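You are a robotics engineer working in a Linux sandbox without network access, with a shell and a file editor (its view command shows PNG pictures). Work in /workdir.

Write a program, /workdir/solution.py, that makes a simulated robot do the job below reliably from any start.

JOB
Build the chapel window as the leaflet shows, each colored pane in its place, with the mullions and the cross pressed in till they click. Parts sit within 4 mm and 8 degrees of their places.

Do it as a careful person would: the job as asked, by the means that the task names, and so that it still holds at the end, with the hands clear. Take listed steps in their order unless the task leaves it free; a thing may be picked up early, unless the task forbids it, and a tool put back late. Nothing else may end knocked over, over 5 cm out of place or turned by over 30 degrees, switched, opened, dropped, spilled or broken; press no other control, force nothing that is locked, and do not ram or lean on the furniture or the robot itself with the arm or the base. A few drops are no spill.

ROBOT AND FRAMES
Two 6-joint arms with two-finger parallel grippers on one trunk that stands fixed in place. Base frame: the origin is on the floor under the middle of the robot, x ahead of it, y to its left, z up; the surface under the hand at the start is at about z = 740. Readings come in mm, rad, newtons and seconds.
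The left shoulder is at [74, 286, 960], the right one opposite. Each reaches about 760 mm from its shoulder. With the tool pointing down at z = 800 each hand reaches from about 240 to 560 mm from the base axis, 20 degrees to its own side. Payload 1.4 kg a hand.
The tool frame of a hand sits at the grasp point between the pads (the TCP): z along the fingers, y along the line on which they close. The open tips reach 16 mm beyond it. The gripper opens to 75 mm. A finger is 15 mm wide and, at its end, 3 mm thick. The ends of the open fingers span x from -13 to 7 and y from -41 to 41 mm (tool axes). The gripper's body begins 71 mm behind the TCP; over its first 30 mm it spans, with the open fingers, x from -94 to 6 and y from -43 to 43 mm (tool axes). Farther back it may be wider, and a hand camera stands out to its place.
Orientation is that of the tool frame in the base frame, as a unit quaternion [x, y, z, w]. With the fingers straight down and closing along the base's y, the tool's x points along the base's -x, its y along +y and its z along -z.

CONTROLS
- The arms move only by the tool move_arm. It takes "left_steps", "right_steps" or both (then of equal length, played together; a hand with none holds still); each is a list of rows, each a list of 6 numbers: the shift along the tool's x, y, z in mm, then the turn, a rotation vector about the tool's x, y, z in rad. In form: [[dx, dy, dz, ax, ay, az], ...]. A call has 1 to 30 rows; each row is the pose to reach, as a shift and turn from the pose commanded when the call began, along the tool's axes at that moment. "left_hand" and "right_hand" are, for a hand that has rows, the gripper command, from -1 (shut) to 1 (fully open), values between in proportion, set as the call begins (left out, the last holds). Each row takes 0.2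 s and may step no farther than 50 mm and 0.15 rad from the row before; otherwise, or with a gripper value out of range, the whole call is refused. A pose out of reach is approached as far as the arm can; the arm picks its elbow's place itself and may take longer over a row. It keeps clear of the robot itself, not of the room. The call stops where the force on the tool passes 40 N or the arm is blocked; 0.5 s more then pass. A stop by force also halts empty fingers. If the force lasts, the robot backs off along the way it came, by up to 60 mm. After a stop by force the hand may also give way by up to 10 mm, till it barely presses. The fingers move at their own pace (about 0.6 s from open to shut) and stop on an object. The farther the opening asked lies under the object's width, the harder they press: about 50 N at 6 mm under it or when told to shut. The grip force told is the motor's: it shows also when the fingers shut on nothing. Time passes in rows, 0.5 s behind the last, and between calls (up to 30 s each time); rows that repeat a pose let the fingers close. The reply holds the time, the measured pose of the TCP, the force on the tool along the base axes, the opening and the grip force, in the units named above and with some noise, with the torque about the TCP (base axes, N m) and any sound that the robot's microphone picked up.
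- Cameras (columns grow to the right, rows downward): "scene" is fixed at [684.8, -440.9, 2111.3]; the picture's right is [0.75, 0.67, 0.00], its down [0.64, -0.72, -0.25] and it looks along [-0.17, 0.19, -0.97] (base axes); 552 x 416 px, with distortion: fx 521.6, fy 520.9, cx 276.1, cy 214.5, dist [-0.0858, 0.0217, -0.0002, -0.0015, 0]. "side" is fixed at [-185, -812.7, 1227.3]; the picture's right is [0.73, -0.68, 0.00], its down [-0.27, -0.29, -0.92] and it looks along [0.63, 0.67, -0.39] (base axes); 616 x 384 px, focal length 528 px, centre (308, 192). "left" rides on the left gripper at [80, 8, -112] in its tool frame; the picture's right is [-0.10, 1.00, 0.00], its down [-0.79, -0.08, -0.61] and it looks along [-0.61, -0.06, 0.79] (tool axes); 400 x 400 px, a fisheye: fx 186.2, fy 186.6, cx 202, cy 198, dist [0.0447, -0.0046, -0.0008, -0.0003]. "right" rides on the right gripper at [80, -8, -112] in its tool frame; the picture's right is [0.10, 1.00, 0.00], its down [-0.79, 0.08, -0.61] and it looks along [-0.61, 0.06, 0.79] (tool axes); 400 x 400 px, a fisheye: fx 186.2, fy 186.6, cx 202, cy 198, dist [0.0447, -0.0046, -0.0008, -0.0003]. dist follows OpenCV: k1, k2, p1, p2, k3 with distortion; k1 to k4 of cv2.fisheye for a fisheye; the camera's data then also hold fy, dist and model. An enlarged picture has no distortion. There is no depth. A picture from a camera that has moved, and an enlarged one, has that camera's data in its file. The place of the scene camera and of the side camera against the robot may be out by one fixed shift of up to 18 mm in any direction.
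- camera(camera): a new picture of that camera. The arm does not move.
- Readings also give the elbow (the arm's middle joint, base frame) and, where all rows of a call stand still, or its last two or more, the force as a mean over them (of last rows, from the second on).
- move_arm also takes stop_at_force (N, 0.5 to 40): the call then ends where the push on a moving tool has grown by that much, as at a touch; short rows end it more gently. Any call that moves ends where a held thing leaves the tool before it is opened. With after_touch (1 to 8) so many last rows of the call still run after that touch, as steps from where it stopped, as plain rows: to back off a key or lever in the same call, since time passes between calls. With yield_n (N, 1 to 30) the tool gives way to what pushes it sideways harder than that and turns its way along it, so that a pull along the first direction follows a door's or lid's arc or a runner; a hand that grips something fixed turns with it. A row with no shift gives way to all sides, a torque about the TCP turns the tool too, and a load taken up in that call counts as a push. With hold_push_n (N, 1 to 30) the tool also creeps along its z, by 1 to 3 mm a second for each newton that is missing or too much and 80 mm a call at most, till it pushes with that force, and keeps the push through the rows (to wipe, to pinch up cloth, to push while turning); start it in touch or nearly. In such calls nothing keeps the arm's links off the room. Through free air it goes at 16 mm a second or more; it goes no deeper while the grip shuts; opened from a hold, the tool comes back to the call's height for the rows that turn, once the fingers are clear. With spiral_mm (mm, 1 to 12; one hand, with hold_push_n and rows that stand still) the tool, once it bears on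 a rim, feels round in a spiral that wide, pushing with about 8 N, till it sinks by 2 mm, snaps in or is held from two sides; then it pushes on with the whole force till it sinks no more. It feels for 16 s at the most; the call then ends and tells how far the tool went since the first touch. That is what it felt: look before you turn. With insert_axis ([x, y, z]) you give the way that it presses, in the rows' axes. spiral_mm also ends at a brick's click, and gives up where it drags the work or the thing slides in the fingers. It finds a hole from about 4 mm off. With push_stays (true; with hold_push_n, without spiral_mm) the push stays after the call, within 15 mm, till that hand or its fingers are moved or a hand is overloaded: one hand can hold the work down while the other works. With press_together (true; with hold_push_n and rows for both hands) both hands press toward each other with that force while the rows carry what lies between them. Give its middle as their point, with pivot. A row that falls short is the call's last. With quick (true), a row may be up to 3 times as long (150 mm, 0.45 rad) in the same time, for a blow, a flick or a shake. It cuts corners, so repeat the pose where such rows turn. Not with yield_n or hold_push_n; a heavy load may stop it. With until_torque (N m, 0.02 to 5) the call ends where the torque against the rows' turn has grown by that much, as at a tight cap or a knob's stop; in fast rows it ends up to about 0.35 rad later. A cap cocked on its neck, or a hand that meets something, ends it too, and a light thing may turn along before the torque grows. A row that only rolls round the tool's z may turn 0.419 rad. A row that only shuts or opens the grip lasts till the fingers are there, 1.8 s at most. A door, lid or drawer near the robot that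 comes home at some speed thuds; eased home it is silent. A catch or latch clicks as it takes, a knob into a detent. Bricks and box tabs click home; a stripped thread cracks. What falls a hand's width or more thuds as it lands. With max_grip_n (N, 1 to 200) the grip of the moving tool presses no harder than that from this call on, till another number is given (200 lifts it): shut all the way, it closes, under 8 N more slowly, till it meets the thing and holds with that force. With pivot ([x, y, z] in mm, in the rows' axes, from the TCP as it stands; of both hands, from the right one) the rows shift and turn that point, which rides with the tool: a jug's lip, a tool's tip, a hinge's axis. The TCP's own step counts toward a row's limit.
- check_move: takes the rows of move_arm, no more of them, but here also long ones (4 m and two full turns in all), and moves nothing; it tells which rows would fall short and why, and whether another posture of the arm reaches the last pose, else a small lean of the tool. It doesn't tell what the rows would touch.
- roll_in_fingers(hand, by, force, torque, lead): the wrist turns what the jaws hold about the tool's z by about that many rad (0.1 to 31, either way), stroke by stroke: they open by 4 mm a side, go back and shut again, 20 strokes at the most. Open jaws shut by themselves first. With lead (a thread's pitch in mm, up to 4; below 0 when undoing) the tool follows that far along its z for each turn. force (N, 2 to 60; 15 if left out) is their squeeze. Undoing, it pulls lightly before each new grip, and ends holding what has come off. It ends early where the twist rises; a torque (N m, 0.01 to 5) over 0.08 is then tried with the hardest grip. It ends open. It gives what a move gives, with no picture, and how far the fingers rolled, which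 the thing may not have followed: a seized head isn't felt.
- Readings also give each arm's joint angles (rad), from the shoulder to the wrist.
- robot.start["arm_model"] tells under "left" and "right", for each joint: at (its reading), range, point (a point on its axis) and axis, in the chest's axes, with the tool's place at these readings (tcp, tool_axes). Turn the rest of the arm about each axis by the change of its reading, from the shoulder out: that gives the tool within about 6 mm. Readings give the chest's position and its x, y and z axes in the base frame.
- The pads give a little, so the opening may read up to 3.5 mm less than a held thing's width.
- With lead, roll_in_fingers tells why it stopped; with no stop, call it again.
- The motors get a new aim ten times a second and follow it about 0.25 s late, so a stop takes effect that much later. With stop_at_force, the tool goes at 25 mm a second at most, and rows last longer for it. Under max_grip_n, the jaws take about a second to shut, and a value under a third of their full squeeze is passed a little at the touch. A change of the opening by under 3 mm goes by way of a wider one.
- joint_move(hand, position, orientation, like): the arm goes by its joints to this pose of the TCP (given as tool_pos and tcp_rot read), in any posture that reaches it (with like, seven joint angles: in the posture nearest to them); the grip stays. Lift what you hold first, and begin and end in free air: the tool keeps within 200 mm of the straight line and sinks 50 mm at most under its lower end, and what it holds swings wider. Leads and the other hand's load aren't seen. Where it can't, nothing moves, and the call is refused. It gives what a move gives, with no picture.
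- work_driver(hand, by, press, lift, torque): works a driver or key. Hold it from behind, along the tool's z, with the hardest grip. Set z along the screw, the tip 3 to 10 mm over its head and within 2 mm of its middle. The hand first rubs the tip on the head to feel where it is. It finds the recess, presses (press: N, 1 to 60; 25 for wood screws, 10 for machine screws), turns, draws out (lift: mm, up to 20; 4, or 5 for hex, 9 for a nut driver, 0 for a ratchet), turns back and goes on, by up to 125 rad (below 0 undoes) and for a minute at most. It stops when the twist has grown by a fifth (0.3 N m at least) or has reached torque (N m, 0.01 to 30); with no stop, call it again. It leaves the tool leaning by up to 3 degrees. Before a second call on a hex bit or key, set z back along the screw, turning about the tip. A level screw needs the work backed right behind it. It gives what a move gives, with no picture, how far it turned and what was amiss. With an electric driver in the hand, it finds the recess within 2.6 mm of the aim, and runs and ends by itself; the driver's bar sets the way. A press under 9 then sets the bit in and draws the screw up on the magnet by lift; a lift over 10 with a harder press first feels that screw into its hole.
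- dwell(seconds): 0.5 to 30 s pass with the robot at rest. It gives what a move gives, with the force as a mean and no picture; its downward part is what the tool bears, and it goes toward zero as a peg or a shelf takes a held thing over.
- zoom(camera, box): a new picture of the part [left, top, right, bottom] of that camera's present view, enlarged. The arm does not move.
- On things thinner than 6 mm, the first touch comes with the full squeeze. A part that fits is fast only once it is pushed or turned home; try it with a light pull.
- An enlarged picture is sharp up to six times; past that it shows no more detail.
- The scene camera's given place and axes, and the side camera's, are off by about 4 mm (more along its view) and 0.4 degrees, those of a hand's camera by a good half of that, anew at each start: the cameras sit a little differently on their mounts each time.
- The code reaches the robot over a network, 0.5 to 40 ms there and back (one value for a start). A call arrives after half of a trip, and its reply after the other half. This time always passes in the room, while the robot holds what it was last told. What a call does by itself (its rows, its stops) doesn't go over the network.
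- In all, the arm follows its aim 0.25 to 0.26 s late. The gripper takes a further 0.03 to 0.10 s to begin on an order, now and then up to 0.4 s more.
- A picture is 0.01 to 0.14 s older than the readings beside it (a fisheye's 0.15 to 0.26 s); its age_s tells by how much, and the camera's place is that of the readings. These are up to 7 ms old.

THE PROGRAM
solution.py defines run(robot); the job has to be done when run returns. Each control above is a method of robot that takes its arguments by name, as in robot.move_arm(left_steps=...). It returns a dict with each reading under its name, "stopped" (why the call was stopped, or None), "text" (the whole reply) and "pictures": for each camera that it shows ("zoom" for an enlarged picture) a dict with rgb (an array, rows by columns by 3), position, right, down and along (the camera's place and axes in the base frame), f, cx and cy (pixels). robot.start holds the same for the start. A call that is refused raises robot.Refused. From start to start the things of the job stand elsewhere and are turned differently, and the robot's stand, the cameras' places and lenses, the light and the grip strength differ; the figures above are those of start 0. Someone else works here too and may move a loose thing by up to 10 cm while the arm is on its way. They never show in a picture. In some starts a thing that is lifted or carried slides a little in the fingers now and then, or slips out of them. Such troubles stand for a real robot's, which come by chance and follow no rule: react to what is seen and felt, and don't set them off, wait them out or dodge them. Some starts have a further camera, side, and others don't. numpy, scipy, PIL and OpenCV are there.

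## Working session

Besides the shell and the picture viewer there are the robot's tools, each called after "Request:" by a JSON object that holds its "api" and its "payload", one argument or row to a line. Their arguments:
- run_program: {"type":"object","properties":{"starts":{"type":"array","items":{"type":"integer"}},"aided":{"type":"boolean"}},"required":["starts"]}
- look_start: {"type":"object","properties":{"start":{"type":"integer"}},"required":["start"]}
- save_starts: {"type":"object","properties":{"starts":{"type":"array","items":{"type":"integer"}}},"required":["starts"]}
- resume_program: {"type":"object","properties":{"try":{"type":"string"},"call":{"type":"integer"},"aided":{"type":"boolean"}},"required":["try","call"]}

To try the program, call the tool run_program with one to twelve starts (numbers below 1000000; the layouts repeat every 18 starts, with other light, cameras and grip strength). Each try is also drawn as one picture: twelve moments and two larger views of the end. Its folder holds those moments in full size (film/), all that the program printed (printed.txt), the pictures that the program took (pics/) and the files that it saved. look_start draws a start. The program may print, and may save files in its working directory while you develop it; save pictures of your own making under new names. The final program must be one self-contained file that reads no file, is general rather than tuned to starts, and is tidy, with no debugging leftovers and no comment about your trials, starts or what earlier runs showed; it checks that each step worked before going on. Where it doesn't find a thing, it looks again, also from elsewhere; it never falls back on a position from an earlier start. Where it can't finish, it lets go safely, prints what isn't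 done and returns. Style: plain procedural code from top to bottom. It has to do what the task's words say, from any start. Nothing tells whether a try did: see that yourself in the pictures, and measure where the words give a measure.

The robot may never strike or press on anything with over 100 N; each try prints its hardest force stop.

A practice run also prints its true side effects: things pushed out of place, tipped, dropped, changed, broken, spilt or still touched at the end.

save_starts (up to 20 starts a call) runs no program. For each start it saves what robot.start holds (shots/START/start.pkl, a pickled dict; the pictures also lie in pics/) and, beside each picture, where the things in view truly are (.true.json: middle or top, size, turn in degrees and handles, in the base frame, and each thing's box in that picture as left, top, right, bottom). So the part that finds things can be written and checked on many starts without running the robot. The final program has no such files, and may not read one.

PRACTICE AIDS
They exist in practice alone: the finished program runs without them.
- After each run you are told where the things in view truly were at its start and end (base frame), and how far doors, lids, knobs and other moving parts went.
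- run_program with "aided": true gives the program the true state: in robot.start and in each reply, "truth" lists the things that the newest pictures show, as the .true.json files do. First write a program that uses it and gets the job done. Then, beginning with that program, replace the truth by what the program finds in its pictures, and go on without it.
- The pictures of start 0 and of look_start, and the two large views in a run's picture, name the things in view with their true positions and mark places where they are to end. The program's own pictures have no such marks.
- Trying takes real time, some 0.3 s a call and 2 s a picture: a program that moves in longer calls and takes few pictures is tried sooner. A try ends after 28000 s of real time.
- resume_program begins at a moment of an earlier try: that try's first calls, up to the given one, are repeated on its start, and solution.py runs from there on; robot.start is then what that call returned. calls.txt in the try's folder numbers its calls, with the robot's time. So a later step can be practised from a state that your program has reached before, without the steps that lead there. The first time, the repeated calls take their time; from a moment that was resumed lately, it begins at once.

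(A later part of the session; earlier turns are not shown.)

```bash
cd /workdir && cat src/p4_move.py src/p5_plan.py
```

```text
# ---------------------------------------------------------------- moving the arms

LAG = np.array([7.0, 27.5, 18.5, 22.0, 16.3, 12.7]) / 1000
SAG = np.array([0.0, -4.0, -3.0, 0.0, 0.0, 0.0]) / 1000
STIFFNESS = np.array([80, 80, 80, 10, 10, 10]) * 1000.0
TIPS = (0, 0, 10)
JOINT_CHOICES = np.array(list(itertools.product((0, 1), repeat=6)))
arms = {}
belief = SimpleNamespace(slots={}, cover=np.zeros((0, 0)), latched=0, tried=[], reseated=[], lost=[])


class Trouble(Exception):
    """A step did not work out. It names the thing that has to be looked for again, if any."""

    def __init__(self, message, missing=None):
        super().__init__(message)
        self.missing = missing


def read_joints(reply, hand):
    """The joint angles as read, sharpened by the finer reading of the tool's place."""
    joints = np.delete(reply[hand + "_joint angles"], 2)
    place = tool_at(hand, joints)[:3, 3]
    slopes = jacobian(hand, joints, place)[:3]
    return joints + slopes.T @ np.linalg.solve(slopes @ slopes.T + 125 ** 2 * np.eye(3), reply[hand + "_tool_pos"] - place)


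def make_arm(robot, hand):
    joints = read_joints(robot.start, hand)
    camera = make_view(hand, robot.start["pictures"][hand])["pose"]
    return SimpleNamespace(robot=robot, hand=hand, aim=joints, adrift=True, read=joints, offset=np.zeros(6),
                           lag=LAG.copy(), sag=SAG.copy(), mount=inverse(tool_at(hand, joints)) @ camera,
                           held=None, grip=None, width=0.0)


def follow_arm(arm):
    """Put the model of the hand, and what it holds, where the arm truly is."""
    arm.joints = arm.read + arm.offset
    arm.tool = tool_at(arm.hand, arm.joints)
    for part, side in (("palm", 0), ("finger+", 1), ("finger-", -1)):
        things[f"{arm.hand} {part}"] = {"shape": part, "pose": arm.tool @ shift(y=side * arm.opening / 2),
                                        "base": arm.hand}
    if arm.held:
        things[arm.held]["pose"] = arm.tool @ arm.grip


def note(reply):
    for hand, arm in arms.items():
        arm.read = read_joints(reply, hand)
        arm.opening, arm.force = reply[hand + "_opening"], np.array(reply[hand + "_ft_force"])
        follow_arm(arm)
    sounds = str(reply.get("heard", ""))
    belief.latched += sounds.count("snap") - sounds.count("pop")
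    return reply


def effort(hand, path):
    """How many rows of move_arm each leg of a path of joint angles takes."""
    poses = tool_at(hand, path)
    steps = step_between(poses[:-1], poses[1:])
    return np.maximum(length(steps[:, :3]) / 40, length(steps[:, 3:]) / 0.09)


def send(arm, aims, **options):
    """Command one set of joint angles after another."""
    aims = np.vstack([arm.aim, np.clip(aims, LOWEST, HIGHEST)])
    aims = np.vstack([np.linspace(a, b, int(rows) + 2)[1:] for a, b, rows in zip(aims, aims[1:], effort(arm.hand, aims))])
    for first in range(0, len(aims), 30):
        rows = step_between(tool_at(arm.hand, arm.aim), tool_at(arm.hand, aims[first:first + 30]))
        reply = note(arm.robot.move_arm(**{arm.hand + "_steps": rows.tolist()}, **options))
        arm.aim = aims[first:first + 30][-1]
        if reply["stopped"] or any("out of reach" in key for key in reply):
            arm.aim, arm.adrift = arm.read, True
            raise Trouble(f"the {arm.hand} arm stopped: {reply['stopped'] or 'out of reach'}")


def resync(arm):
    """After a stop the commanded pose is unknown: set it anew."""
    if arm.adrift:
        pose = tool_at(arm.hand, arm.read)
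        note(arm.robot.joint_move(hand=arm.hand, position=pose[:3, 3].tolist(),
                                  orientation=Rotation.from_matrix(pose[:3, :3]).as_quat().tolist(),
                                  like=np.insert(arm.read, 2, 0).tolist()))
        arm.aim, arm.adrift = joints_for(arm.hand, pose), False


def bearing(arm, push=0.0):
    """What the soft joints must be told beyond their angles, to bear what is held and to push down."""
    point = things[arm.held]["pose"][:3, 3] if arm.held else apply(arm.tool, [TIPS])[0]
    lift = (WEIGHTS.get(things[arm.held]["shape"], 0.0) if arm.held else 0.0) - push
    return arm.sag + jacobian(arm.hand, arm.joints, point)[2] * lift / STIFFNESS


def drive(arm, path, push=0.0, learn=False, **options):
    """Go along true joint angles, leading each joint by the friction that holds it back."""
    if np.isnan(path).any():
        raise Trouble(f"the {arm.hand} arm does not reach")
    resync(arm)
    place, way, aims = arm.read, np.zeros(6), []
    for goal in np.array(path) - arm.offset:
        moves = abs(goal - place) > 0.0005
        way, place = np.where(moves, np.sign(goal - place), way), np.where(moves, goal, place)
        aims.append(place + way * arm.lag)
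    take_up = arm.read + 0.8 * np.sign(aims[0] - arm.read) * arm.lag
    send(arm, np.array([take_up, *aims, aims[-1], aims[-1], place]) + bearing(arm, push), **options)
    if learn:
        short = np.clip(place - arm.read, -0.008, 0.008) * abs(way)
        arm.lag = np.clip(arm.lag + 0.25 * short * way, 0.6 * LAG, 1.6 * LAG)
        arm.sag = arm.sag + 0.25 * short


def eased(hand, corners, pace=1.0):
    """Joint angles along a path with corners, starting and ending gently."""
    fine = np.vstack([np.linspace(a, b, 8, endpoint=False) for a, b in zip(corners, corners[1:])] + [corners[-1]])
    done = np.r_[0, np.cumsum(effort(hand, fine) + 1e-9)]
    parts = np.linspace(0, np.pi, int(1.6 * done[-1] / pace) + 5)[1:]
    return np.stack([np.interp(done[-1] * (1 - np.cos(parts)) / 2, done, column) for column in fine.T], -1)


def slide(arm, goal, pace=0.4):
    """Take the tool to a pose in a straight line."""
    step = step_between(arm.tool, goal)
    corners = joints_for(arm.hand, np.array([arm.tool @ from_step(step * part) for part in np.linspace(0, 1, 7)]))
    if np.isnan(corners).any():
        raise Trouble(f"the {arm.hand} arm does not reach")
    drive(arm, eased(arm.hand, corners, pace))


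def settle(arm, goal, tip, within, turn_within, lean=(0.0, 0.0)):
    """Nudge a few joints at a time till a point of the tool (tip, in its frame) is where the goal puts it.

    The height matters less: the point may lie a little off along an upright or leaning line.
    Tells whether it was about there already.
    """
    weigh = np.diag(1 / np.array([within, within, max(within, 2.0), *[turn_within] * 3]))
    weigh[:2, 2] = -np.array(lean) / within
    for count in range(10):
        here, there = apply(arm.tool, [tip])[0], apply(goal, [tip])[0]
        miss = weigh @ np.r_[there - here, Rotation.from_matrix(goal[:3, :3] @ arm.tool[:3, :3].T).as_rotvec()]
        if max(length(miss[:3]), length(miss[3:])) < (1 if count else 1.3):
            break
        slopes = weigh @ jacobian(arm.hand, arm.joints, here) * JOINT_CHOICES[1:, None]
        nudges = np.linalg.pinv(slopes) @ miss
        left = length(miss - np.einsum("kij,kj->ki", slopes, nudges)) ** 2 + (slopes ** 2).sum((1, 2)) * 0.0012 ** 2
        drive(arm, arm.joints + np.linspace(0, 1, 4)[1:, None] * nudges[left.argmin()], learn=True)
    return count == 0


def shoulder_lean(arm, point):
    """How far a point goes sideways for each mm that the shoulder alone lifts it."""
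    slopes = jacobian(arm.hand, arm.joints, point)[:3, 1]
    return slopes[:2] / slopes[2]


def dip(arm, point, drop, push):
    """Lower a point by the shoulder alone, while friction keeps the other joints still."""
    nudge = -drop / jacobian(arm.hand, arm.joints, point)[2, 1] * np.eye(6)[1]
    drive(arm, arm.joints + np.linspace(0, 1, 5)[1:, None] * nudge, push)


def finger_order(arm, opening):
    return {} if opening is None else {arm.hand + "_hand": float(np.clip(opening / 37.5 - 1, -1, 1))}


def set_fingers(arm, opening):
    resync(arm)
    send(arm, [arm.aim] * 4, **finger_order(arm, opening))


# ---------------------------------------------------------------- planning

PARKED = np.array([-1.25, 0.0, 1.3, 1.2, 1.57, 0.0])
FINGER_BALLS = [(x, side * thick, z, radius, side)
                for z, inner, count, thick, radius in [(14.5, -7.5, 3, 1.5, 1.5), (8, -12, 4, 2, 2.5), (2, -16, 4, 2.5, 3.5),
                                                       (-5, -21, 5, 3, 4.5), (-13, -25, 5, 4, 6), (-23, -31, 4, 6, 9),
                                                       (-35, -38, 4, 9, 13), (-52, -52, 3, 13, 18)]
                for x in np.linspace(inner, 6 - thick, count) for side in (1, -1)]
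BODY_BALLS = [(x, y, -94, 32, 0) for x in (-72, -44, -16) for y in (-28, 0, 28)] + [
    (-44, 0, -130, 42, 0), (-44, 0, -166, 45, 0), (80, 0, -112, 30, 0), (50, 0, -125, 22, 0), (20, 0, -135, 22, 0)]
BALLS = np.array(FINGER_BALLS + BODY_BALLS)


def kind_of(name):
    return things[name]["shape"].split()[-1]


def gaps(centres, radii, ignore):
    """How far balls are from the table and the known things, up to 40 mm."""
    radii = np.broadcast_to(radii, centres.shape[:-1])
    room = np.minimum(centres[..., 2] - TABLE - radii, 40)
    for name, thing in things.items():
        if name not in ignore and thing["base"] not in ignore:
            form = SHAPES[thing["shape"]]
            corners = apply(thing["pose"], form["points"])
            near = np.maximum(corners.min(0) - centres, centres - corners.max(0)).max(-1) - radii < room
            local = apply(inverse(thing["pose"]), centres[near])
            for part in form["solids"]:
                outside = (local @ part["planes"][:, :3].T + part["planes"][:, 3]).max(-1, initial=-1e3)
                room[near] = np.minimum(room[near], outside - radii[near])
    return room


def clearance(hand, joints, opening, load=np.zeros((0, 3)), ignore=()):
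    """The room round hand, forearm and load (points in the tool's frame) for each set of joint angles."""
    frames = links(hand, joints)
    on_tool = np.vstack([BALLS[:, :3] + BALLS[:, 4:] * [0, opening / 2, 0], load])
    forearm = [(x, 0, 60) for x in (65, 125, 185, 245)]
    centres = np.concatenate([apply(frames[-1], on_tool), apply(frames[2], forearm)], -2)
    return gaps(centres, np.r_[BALLS[:, 3], np.zeros(len(load)), [45] * 4], [*SIDE, *ignore]).min(-1)


def load_of(arm):
    if not arm.held:
        return np.zeros((0, 3))
    points = SHAPES[things[arm.held]["shape"]]["edges"]["at"]
    return apply(arm.grip, points[::1 + len(points) // 70])


def route(arm, goal):
    """Corners of a path of joint angles that keeps clear, and rather high."""
    start, best, least = arm.joints, None, np.inf
    ends = clearance(arm.hand, np.array([start, goal]), arm.opening, load_of(arm))
    for margin, scatter in itertools.product((1.0, 0.6, 0.2), (0.0, 0.1, 0.2, 0.35, 0.5, 0.7)):
        parts = np.sort(chance.beta(0.6, 0.6, (40, 2, 1)), 1)
        vias = start + (goal - start) * parts + chance.normal(size=(40, 2, 6)) * scatter
        rises = chance.uniform(0, 150, (40, 1)) * (np.arange(40) > 0)[:, None]
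        vias = joints_for(arm.hand, shift(z=rises) @ tool_at(arm.hand, vias))
        for via in vias[leeway(vias).min(1) > 0][:20]:
            corners = np.array([start, *via, goal])
            rows = effort(arm.hand, corners)
            if rows.sum() > least:
                continue
            path = np.vstack([np.linspace(a, b, int(2 * n) + 3) for a, b, n in zip(corners, corners[1:], rows)])
            tools = tool_at(arm.hand, path)
            way = np.r_[0, np.cumsum(length(np.diff(tools[:, :3, 3], axis=0)))]
            wanted = np.minimum(ends[0] + 0.15 * margin * way, ends[1] + 0.15 * margin * (way[-1] - way)) - 2
            wanted = np.minimum(wanted, 8 + 14 * margin)
            room = clearance(arm.hand, path, arm.opening, load_of(arm))
            lowest = apply(tools, np.vstack([[0, 0, 16], load_of(arm)]))[..., 2].min(1)
            cost = rows.sum() * (1 + ramp(lowest, 915, 800).mean() + ramp(room, 40, 15).mean())
            if (room > wanted).all() and cost < least:
                best, least = corners, cost
        if best is not None:
            return best
    raise Trouble(f"there is no free way for the {arm.hand} arm")


def travel(arm, goal, opening=None):
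    """Go to joint angles through free air, with the other arm out of the way."""
    other = arms[OTHER[arm.hand]]
    if goal is not PARKED and abs(other.joints - PARKED).max() > 0.2:
        travel(other, PARKED)
    drive(arm, eased(arm.hand, route(arm, goal)), **finger_order(arm, opening))
    doubt(arm.hand, [0.003] * 6)


def viewpoint(arm, point, distance, swing, slant):
    """Joint angles from which the hand's camera sees a point past the fingers, and their cost."""
    ahead = np.arctan2(point[1] - 300 * SIDE[arm.hand], point[0] - 60)
    yaw, tilt, far = (np.mgrid[-60:61:20, -20:51:10, 0:121:40].reshape(3, -1).T * [DEG, DEG, 1]).T
    poses = (shift(*point) @ turn(Z, ahead + yaw) @ turn(Y, -tilt) @ DOWN @ turn(Y, -16 * DEG)
             @ shift(z=-distance - far) @ turn(Y, 16 * DEG) @ shift(*-arm.mount[:3, 3]))
    joints = joints_for(arm.hand, poses)
    cost = abs(yaw - swing) + abs(tilt - slant) + far / 80 + 3 * ramp(leeway(joints), 0.3, 0.05)
    rows = np.flatnonzero(leeway(joints) > 0.05)
    cost[leeway(joints) <= 0.05] = np.inf
    cost[rows[clearance(arm.hand, joints[rows], arm.opening) < 30]] = np.inf
    return joints[cost.argmin()], cost.min()


# For each kind of part, the ways to hold it: the turn of the closing line from the part's y, the
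# width, how low the finger tips go, where they stop if the part lies, the pad's height, and a cost.
GRIPS = {"light": [(0, 38, 7.5, 8, 10, 0.0)],
         "mullion": [(90, 16, 119, 9, 30, 0.0), (0, 18, 119, 8, 30, 0.15), (90, 16, 139, 0, 10, 1.0)],
         "pane": [(90, 56, 20, 2.5, 20, 0.0), (0, 5, 20, 0, 20, 0.3)],
         "gable": [(90, 28, 58, 8, 12, 0.0), (0, 30, 35, 0, 25, 1.2)],
         "cross": [(0, 10, 38, 0, 28, 0.0), (90, 38, 39, 5, 12, 0.1)]}
HALF_TURNS = turn(Z, np.array([0, np.pi]))
SYMMETRIES = {"light": turn(Z, np.arange(0, 360, 20) * DEG), "mullion": HALF_TURNS, "gable": HALF_TURNS,
              "cross": HALF_TURNS,
              "pane": np.concatenate([HALF_TURNS, HALF_TURNS @ shift(z=PANE_HEIGHT) @ turn(X, np.pi)])}


def grasps_for(yaw, width, floor, far_side, pad, cost):
    """Tool poses in the part's frame for one way to hold it, with their costs."""
    tilt = np.arange(-130, 131, 8) * DEG + 2 * DEG
    upright = np.clip(pad / 2 * np.tan(np.clip(tilt - 20 * DEG, -1, 1)), -8, 8)
    lying = np.sign(tilt) * (far_side - 1 - 6.7 * abs(np.cos(tilt)))
    wanted = np.r_[abs(tilt) < 100 * DEG, (abs(tilt) > 40 * DEG) & (far_side > 0)]
    tilt, across, extra = np.tile(tilt, 2)[wanted], np.r_[upright, lying][wanted], np.repeat([0, 0.8], len(tilt))[wanted]
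    poses = (turn(Z, yaw * DEG) @ shift(across, 0, floor + 6.7 * abs(np.sin(tilt))) @ turn(Y, -tilt) @ DOWN
             @ shift(0.7, 0, -15.6))
    return poses, cost + extra + abs(tilt - 22 * DEG) + 3 * ramp(tilt, 0, -40 * DEG)


def gape(width):
    return min(75, width + 14)


def working_costs(arm, tools, opening, care=1.0):
    """How awkward it is to work at tool poses and straight above them; infinite where it can't be done."""
    joints = joints_for(arm.hand, shift(z=np.array([0, 16, 55])[:, None, None]) @ tools)
    room = leeway(joints - arm.offset).min(0)
    within = room > 0.05 * care
    costs = np.where(within, 1.5 * ramp(room, 0.35, 0.05) ** 2, np.inf)
    costs[within] += np.where(clearance(arm.hand, joints[:, within], opening).min(0) > 1.2 * care - 1, 0, np.inf)
    return costs


def holds(name, pose):
    """For each arm and grip, the cost of holding a part at a pose, by symmetry and grasp."""
    at_rest, things[name]["pose"] = things[name]["pose"], pose
    poses = pose @ SYMMETRIES[kind_of(name)][:, None]
    costs = {(hand, grip): working_costs(arms[hand], poses @ grasps_for(*grip)[0], gape(grip[1]))
             for hand in SIDE for grip in GRIPS[kind_of(name)]}
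    things[name]["pose"] = at_rest
    return costs


def cheapest(moves):
    return min(moves, key=lambda move: move.cost, default=SimpleNamespace(cost=np.inf))


def best_move(name, taking, leaving, place):
    """The best arm and grasp that do both for taking a part and for leaving it."""
    moves = []
    for hand, grip in taking:
        grasps, costs = grasps_for(*grip)
        costs = costs + taking[hand, grip].min(0) + leaving[hand, grip].min(0)
        k = costs.argmin()
        moves.append(SimpleNamespace(cost=costs[k] + 0.5 * belief.tried.count((name, hand, grip)), name=name,
                                     arm=arms[hand], grip=grip, place=place,
                                     grasp=SYMMETRIES[kind_of(name)][taking[hand, grip][:, k].argmin()] @ grasps[k]))
    return cheapest(moves)


def make_place(shape_name, pose, on=None, entry=0.0, release=0.0, span=30.0, catch=False):
    """Where a part goes: how far above its seat it enters and is let go, and how wide the mouth is."""
    return SimpleNamespace(shape=shape_name, pose=pose, on=on, entry=entry, release=release, span=span,
                           catch=catch, part=None)


def place_pose(place, rise=0.0):
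    return shift(z=rise) @ (things[place.on]["pose"] if place.on else np.eye(4)) @ place.pose


def direct_move(name, place, widths=None):
    taking = {(hand, grip): costs for (hand, grip), costs in holds(name, things[name]["pose"]).items()
              if not widths or grip[1] in widths}
    return best_move(name, taking, holds(name, place_pose(place, place.release)), place)


def free_spots(name, away_from=()):
    """Places on the bare table where a part can be stood for a while."""
    view, shape_name = scene_view(), things[name]["shape"]
    half = abs(SHAPES[shape_name]["points"][:, :2]).max(0) + 28
    probes = [(x * half[0], y * half[1], 0) for x in np.linspace(-1, 1, 9) for y in np.linspace(-1, 1, 5)]
    poses = on_table(*chance.uniform((250, -520, 0), (640, 560, np.pi), (1500, 3)).T)
    bare = (sample(paint_map(view, "table"), project(view, apply(poses, probes))) > 0.3).mean(1) > 0.95
    bare &= gaps(apply(poses @ shift(z=12), probes), 0, [name, *SIDE]).min(1) > 3
    for point in away_from:
        bare &= length(poses[:, :2, 3] - point[:2]) > 200
    return [make_place(shape_name, pose) for pose in poses[bare][:150]]


def move_by_table(names, place, away_from=()):
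    """The first of two moves that take one of some like parts to a place, with a new grasp in between."""
    taking = {name: holds(name, things[name]["pose"]) for name in names}
    leaving, moves = holds(names[0], place_pose(place, place.release)), []
    for spot in free_spots(names[0], away_from):
        between = holds(names[0], spot.pose)
        moves.append(cheapest(best_move(name, taking[name], between, spot) for name in names))
        moves[-1].cost += 1.5 + best_move(names[0], between, leaving, place).cost
    return cheapest(moves)


def in_the_way(name, place, others):
    """The fewest of some other parts without which a part can be taken to a place."""
    for count in range(1, len(others) + 1):
        costs = {}
        for gone in itertools.combinations(others, count):
            move_things(gone, shift(z=-500))
            costs[gone] = direct_move(name, place).cost
            move_things(gone, shift(z=500))
        if min(costs.values()) < 3:
            return min(costs, key=costs.get)
    return ()
```

```bash
cd /workdir && cat src/p6_look.py
```

```text
# ---------------------------------------------------------------- keeping track of things and arms

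def doubt(key, spread):
    """Grow the uncertainty of an arm's joint offsets or of a thing's pose."""
    if key not in belief.slots:
        belief.slots[key] = len(belief.cover) + np.arange(6)
        belief.cover = np.pad(belief.cover, (0, 6))
    rows = belief.slots[key]
    belief.cover[rows, rows] += np.square(spread)


def group(base):
    """A thing and all that stands on it."""
    return [name for name, thing in things.items() if thing["base"] == base]


def picture(arm):
    view = make_view(arm.hand, arm.robot.camera(camera=arm.hand)["pictures"][arm.hand])
    view["pose"] = arm.tool @ arm.mount
    return view


def close_up(arm, view, points):
    """An enlarged picture of the part of a hand's view that holds the points."""
    pixels = project(view, points)
    half = np.clip(np.ptp(pixels, axis=0).max() / 2 + 8, 34, 120)
    middle = np.clip((pixels.min(0) + pixels.max(0)) / 2, half + 20, 380 - half)
    box = np.r_[middle - half, middle + half].tolist()
    zoom = make_view(arm.hand, arm.robot.zoom(camera=arm.hand, box=box)["pictures"]["zoom"])
    zoom["pose"] = view["pose"]
    return zoom


def sight(arm, base, views, turns=(0.0,), enough=0.5):
    """Fit a group to a hand's pictures, and share the correction between the things and the arms."""
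    names, before, centre = group(base), things[base]["pose"], things[base]["pose"][:3, 3]
    doubt(arm.hand, [0.001] * 6)
    slopes = np.zeros((6, len(belief.cover)))
    slopes[:, belief.slots[base]] = np.eye(6)
    slopes[:, belief.slots[arm.hand]] = -jacobian(arm.hand, arm.joints, centre)
    expected = slopes @ belief.cover @ slopes.T + np.diag([0.5] * 3 + [0.001] * 3) ** 2
    fits = []
    for angle in turns:
        flip = before @ turn(Z, angle) @ inverse(before)
        move_things(names, flip)
        fits.append((*fit(names, views, centre, np.linalg.cholesky(expected)), flip))
        move_things(names, inverse(flip))
    move, found, left, flip = max(fits, key=lambda result: result[1])
    if found < enough:
        return False
    move_things(names, flip)
    seen_from = inverse(move @ things[base]["pose"]) @ arm.tool
    gain = belief.cover @ slopes.T @ inverse(expected)
    change = gain @ step_between(shift(*centre), move @ shift(*centre))
    belief.cover += gain @ (left @ left.T - expected) @ gain.T
    for key, rows in belief.slots.items():
        if key in arms:
            arms[key].offset = arms[key].offset + change[rows]
        elif group(key):
            move_things(group(key), correction(change[rows], things[key]["pose"][:3, 3]))
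    exact = joints_for(arm.hand, things[base]["pose"] @ seen_from) - arm.read
    arm.offset = exact if abs(exact - arm.offset).max() < 0.03 else arm.offset
    follow_arm(arm)
    for view in views:
        view["pose"] = arm.tool @ arm.mount
    return True


def refit(name, views, frame, spreads, enough=0.4):
    """Fit one part alone, free to shift and turn in a frame; a wider spread has to fit clearly better."""
    axes, best, most = np.kron(np.eye(2), frame[:3, :3]), None, enough - 0.04
    for spread in spreads:
        move, found, _ = fit([name], views, frame[:3, 3], axes * spread)
        if found > most + 0.04:
            best, most = move, found
        if most > 0.95:
            break
    if best is not None:
        move_things([name], best)
    return best is not None


def find_mount(arm, view):
    """Correct the camera's place on the hand by where it sees the fingers."""
    names = [arm.hand + " finger+", arm.hand + " finger-"]
    move, found, _ = fit(names, [view], arm.tool[:3, 3], np.eye(6)[:, :3] * 2.5)
    if found > 0.5:
        arm.mount = inverse(move @ arm.tool) @ arm.tool @ arm.mount


# ---------------------------------------------------------------- finding the things

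def rider(shape_name, pose):
    return {"shape": shape_name, "pose": pose}


KIT = {
    "plinth": {},
    "pane rack": {f"pane {k + 1}": rider("tinted pane", shift(x, y, RACK_FLOOR)) for k, (x, y) in enumerate(PANE_SLOTS)},
    "mullion rack": {f"mullion {k + 1}": rider("mullion", shift(x, y, RACK_FLOOR)) for k, (x, y) in enumerate(RACK_SOCKETS)},
    "gable": {},
    "holder": {"cross": rider("cross", shift(z=RACK_FLOOR))},
    "light 1": {},
    "light 2": {},
}
RACKS = ("plinth", "pane rack", "mullion rack", "holder")
NOWHERE = shift(z=-500)
LOOK_ALIKE_TURNS = {"plinth": (0, np.pi), "holder": (0, np.pi / 2)}


def places_for(base, view, count):
    """Where a picture may show a thing with what stands on it, leaving out places that are taken."""
    back = inverse(things[base]["pose"])
    members = [rider(things[name]["shape"], back @ things[name]["pose"]) for name in group(base)]
    yaws = [0.0] if kind_of(base) == "light" else np.arange(0, 180, 15 if base == "holder" else 5) * DEG
    places = [pose for _, pose in likely_places(view, members, yaws, count + 4)]
    return [pose for pose in places if gaps(apply(pose, [(0, 0, 12)]), 0, [base, *SIDE])[0] > 5][:count]


def set_down(base, pose):
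    """Believe a group to stand at a pose, and forget what was known of its place."""
    move_things(group(base), pose @ inverse(things[base]["pose"]))
    doubt(base, [0] * 6)
    belief.cover[belief.slots[base]] = belief.cover[:, belief.slots[base]] = 0


def scene_view():
    """A picture from above, with the camera's place set right by the things that are known."""
    view = make_view("scene", arms["left"].robot.camera(camera="scene")["pictures"]["scene"])
    names = [name for base in RACKS if base not in belief.lost for name in group(base)]
    if names:
        move, found, _ = fit(names, [view], np.array([*TABLE_MIDDLE, TABLE]), np.diag([10, 10, 8, 0.005, 0.005, 0.01]))
        view["pose"] = inverse(move) @ view["pose"] if found > 0.4 else view["pose"]
    return view


def look_over(point, distance=290, swing=0.0, slant=15 * DEG):
    """Take a picture of a point with the hand that gets there best."""
    views = [(*viewpoint(arm, point, distance, swing, slant), arm) for arm in arms.values() if not arm.held]
    joints, cost, arm = min(views, key=lambda view: view[1] + abs(point[1] - 300 * SIDE[view[2].hand]) / 300)
    if not np.isfinite(cost):
        raise Trouble("no hand gets a view of the place")
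    travel(arm, joints)
    return arm, picture(arm)


def confirm(base):
    """Check from near by that a thing is about where it is believed to be."""
    doubt(base, [10, 10, 0, 0, 0, 0 if kind_of(base) == "light" else 0.06 + 0.15 * (base == "holder")])
    for swing in (0.0, 0.7):
        arm, view = look_over(things[base]["pose"][:3, 3] + [0, 0, 30], swing=swing)
        if sight(arm, base, [view], LOOK_ALIKE_TURNS.get(base, (0,))):
            return True
    return False


def search_views(near):
    """Pictures of the table: from above with the arms parked, and then from the hands."""
    for arm in arms.values():
        travel(arm, PARKED)
    yield scene_view()
    points = [np.array([x, y, TABLE]) for x in (330, 560) for y in (-330, -110, 110, 330)]
    for point in sorted(points, key=lambda point: length(point - near)):
        yield look_over(point, 330)[1]


def search_rack(base):
    """Look for a thing that stands upright, but not where it was believed to."""
    tried, believed = [], things[base]["pose"]
    for view in search_views(believed[:3, 3]):
        for pose in places_for(base, view, 2):
            if sum(length(pose[:3, 3] - other) < 25 for other in tried) < 2:
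                tried.append(pose[:3, 3])
                set_down(base, pose)
                if confirm(base):
                    return
                set_down(base, believed)
    raise Trouble(f"the {base} was not found", base)


def middle_of(name):
    points = SHAPES[things[name]["shape"]]["points"]
    return apply(things[name]["pose"], [(points.min(0) + points.max(0)) / 2])[0]


def outline_of(name):
    return apply(things[name]["pose"], SHAPES[things[name]["shape"]]["points"])


def best_pose(name, poses, views, spread):
    """Fit a part from several poses and keep the best; gives the share of its outline that was found."""
    fits = []
    for pose in poses:
        things[name]["pose"] = pose
        move, found, _ = fit([name], views, middle_of(name), np.diag(spread), search=False)
        fits.append((found, move @ pose))
    found, things[name]["pose"] = max(fits, key=lambda result: result[0])
    return found


def bed_down(name):
    """Level a part that lies about flat, and let it rest on what is just under it."""
    pose, middle = things[name]["pose"], middle_of(name)
    axis = abs(pose[2, :3]).argmax()
    tilt = np.cross(pose[:3, axis] * np.sign(pose[2, axis]), [0, 0, 1])
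    level = length(tilt) < 0.08
    move_things([name], correction(np.r_[0, 0, 0, tilt * level], middle))
    gap = gaps(outline_of(name), 0, [name, *SIDE]).min()
    set_down(name, shift(z=-gap * (abs(gap) < 10)) @ things[name]["pose"])
    doubt(name, [3, 3, 0, 0, 0, 0.03] if level else [3, 3, 1, 0.03, 0.03, 0.03])


def locate(name, point, swing):
    """Look near a point for a part that may lie in any way."""
    shape_name, things[name]["pose"] = things[name]["shape"], NOWHERE
    arm, view = look_over(point, 240, swing)
    for base in RACKS:
        if length(things[base]["pose"][:3, 3] - point) < 250:
            sight(arm, base, [view])
    for pixels in stray_patches(view, SHAPES[shape_name]["solids"][0]["paint"], point)[:2]:
        zoom = close_up(arm, view, at_height(view, pixels + 1.5 * (pixels - pixels.mean(0)) / 3, 0))
        poses = likely_poses(zoom, shape_name, project(zoom, at_height(view, [pixels.mean(0)], 0))[0])
        if best_pose(name, poses[:16], [zoom], [5, 5, 10, 0.15, 0.15, 0.1]) > 0.55:
            heights = SHAPES[shape_name]["points"][:, 2]
            ends = [close_up(arm, view, outline_of(name)[heights == z]) for z in (heights.min(), heights.max())]
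            half = shift(z=heights.max() / 2)
            turns = half @ (FACES[:2, None] @ turn(Z, np.array([0, np.pi / 2]))).reshape(-1, 4, 4) @ inverse(half)
            if best_pose(name, things[name]["pose"] @ turns, ends, [2, 2, 5, 0.05, 0.05, 0.05]) > 0.55:
                bed_down(name)
                arm, view = look_over(middle_of(name), 240, swing + 0.7, 35 * DEG)
                if sight(arm, name, [view, close_up(arm, view, outline_of(name))], enough=0.55):
                    return True
                break
        things[name]["pose"] = NOWHERE
    things[name]["pose"] = NOWHERE
    return False


def search_part(name):
    """Look for a part that has fallen or was moved: where it last was, and then wherever its paint shows."""
    things[name].setdefault("last", middle_of(name) if things[name]["pose"][2, 3] > 0 else np.r_[TABLE_MIDDLE, TABLE])
    things[name].update(base=name, pose=NOWHERE)
    last, paint, tried = things[name]["last"], SHAPES[things[name]["shape"]]["solids"][0]["paint"], []
    for view in search_views(last):
        points = [at_height(view, [pixels.mean(0)], 15)[0] for pixels in stray_patches(view, paint, last)[:2]]
        for point in points + [last] * (not tried):
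            visits = sum(length(point - other) < 40 for other in tried)
            tried.append(point)
            if visits < 3 and locate(name, point, (0.0, -0.7, 0.5)[visits]):
                del things[name]["last"]
                return
    raise Trouble(f"{name} was not found", name)


def find_stands(view):
    """The leaflet's stand, and one that turns its back on the robot, rise behind the kit."""
    for name, facing in (("leaflet stand", -90), ("other stand", 90)):
        taken = [thing["pose"][:3, 3] for thing in things.values() if thing["shape"] == "stand"]
        yaws, fits = (facing + np.arange(-24, 25, 4)) * DEG, []
        for _, pose in likely_places(view, [rider("stand", np.eye(4))], yaws, 4, (755, 50), (195, 650), 8.0):
            if all(length(pose[:3, 3] - other) > 300 for other in taken):
                things[name] = {"shape": "stand", "pose": pose, "base": name}
                move, found, _ = fit([name], [view], pose[:3, 3], np.eye(6)[:, [0, 1, 5]] * [25, 25, 0.06])
                fits.append((found, move @ pose))
        if fits:
            things[name]["pose"] = max(fits, key=lambda result: result[0])[1]


def name_panes():
    """Tell by its paint which pane stands in each slot of the rack."""
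    paints, names = [paint for row in PANE_ROWS for paint in row], list(KIT["pane rack"])
    probes = [(x, 0, z) for x in range(-22, 23, 4) for z in (28, 33, 38)]
    match = np.zeros((len(paints), len(names)))
    for count, swing in enumerate((0.0, 0.7, -0.7)):
        arm, view = look_over(things["pane rack"]["pose"][:3, 3] + [0, 0, 30], swing=swing)
        if not sight(arm, "pane rack", [view]):
            raise Trouble("the pane rack is not where it was", "pane rack")
        pixels = np.array([project(view, apply(things[name]["pose"], probes)) for name in names])
        match += np.array([sample(paint_map(view, paint), pixels).mean(1) for paint in paints])
        chosen = linear_sum_assignment(-match)
        if np.sort(match[chosen])[1] > 0.35 * (count + 1):
            break
    for k, slot in zip(*chosen):
        things[names[slot]]["shape"] = paints[k] + " pane"


def wake(robot):
    """Set up the models of the arms, and of their cameras."""
    for hand in SIDE:
        arms[hand] = make_arm(robot, hand)
        doubt(hand, [0.02, 0.02, 0.02, 0.04, 0.04, 0.04])
    things["shelf"] = {"shape": "shelf", "pose": np.eye(4), "base": "shelf"}
    note(robot.start)
    for arm in arms.values():
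        view = make_view(arm.hand, robot.start["pictures"][arm.hand])
        learn_cast(view)
        find_mount(arm, view)


def survey():
    """Find the kit: roughly from above, with the arms parked, and then from near by."""
    for arm in arms.values():
        travel(arm, PARKED)
    view = scene_view()
    learn_cast(view)
    find_stands(view)
    for base, riders in KIT.items():
        things[base] = {"shape": base.rstrip(" 12"), "pose": np.eye(4), "base": base}
        things.update({name: dict(part, base=base) for name, part in riders.items()})
        set_down(base, NOWHERE)
        for pose in places_for(base, view, 1):
            set_down(base, pose)
    for base in KIT:
        if things[base]["pose"][2, 3] < 0 or not confirm(base):
            set_down(base, NOWHERE)
            belief.lost.append(base)
```

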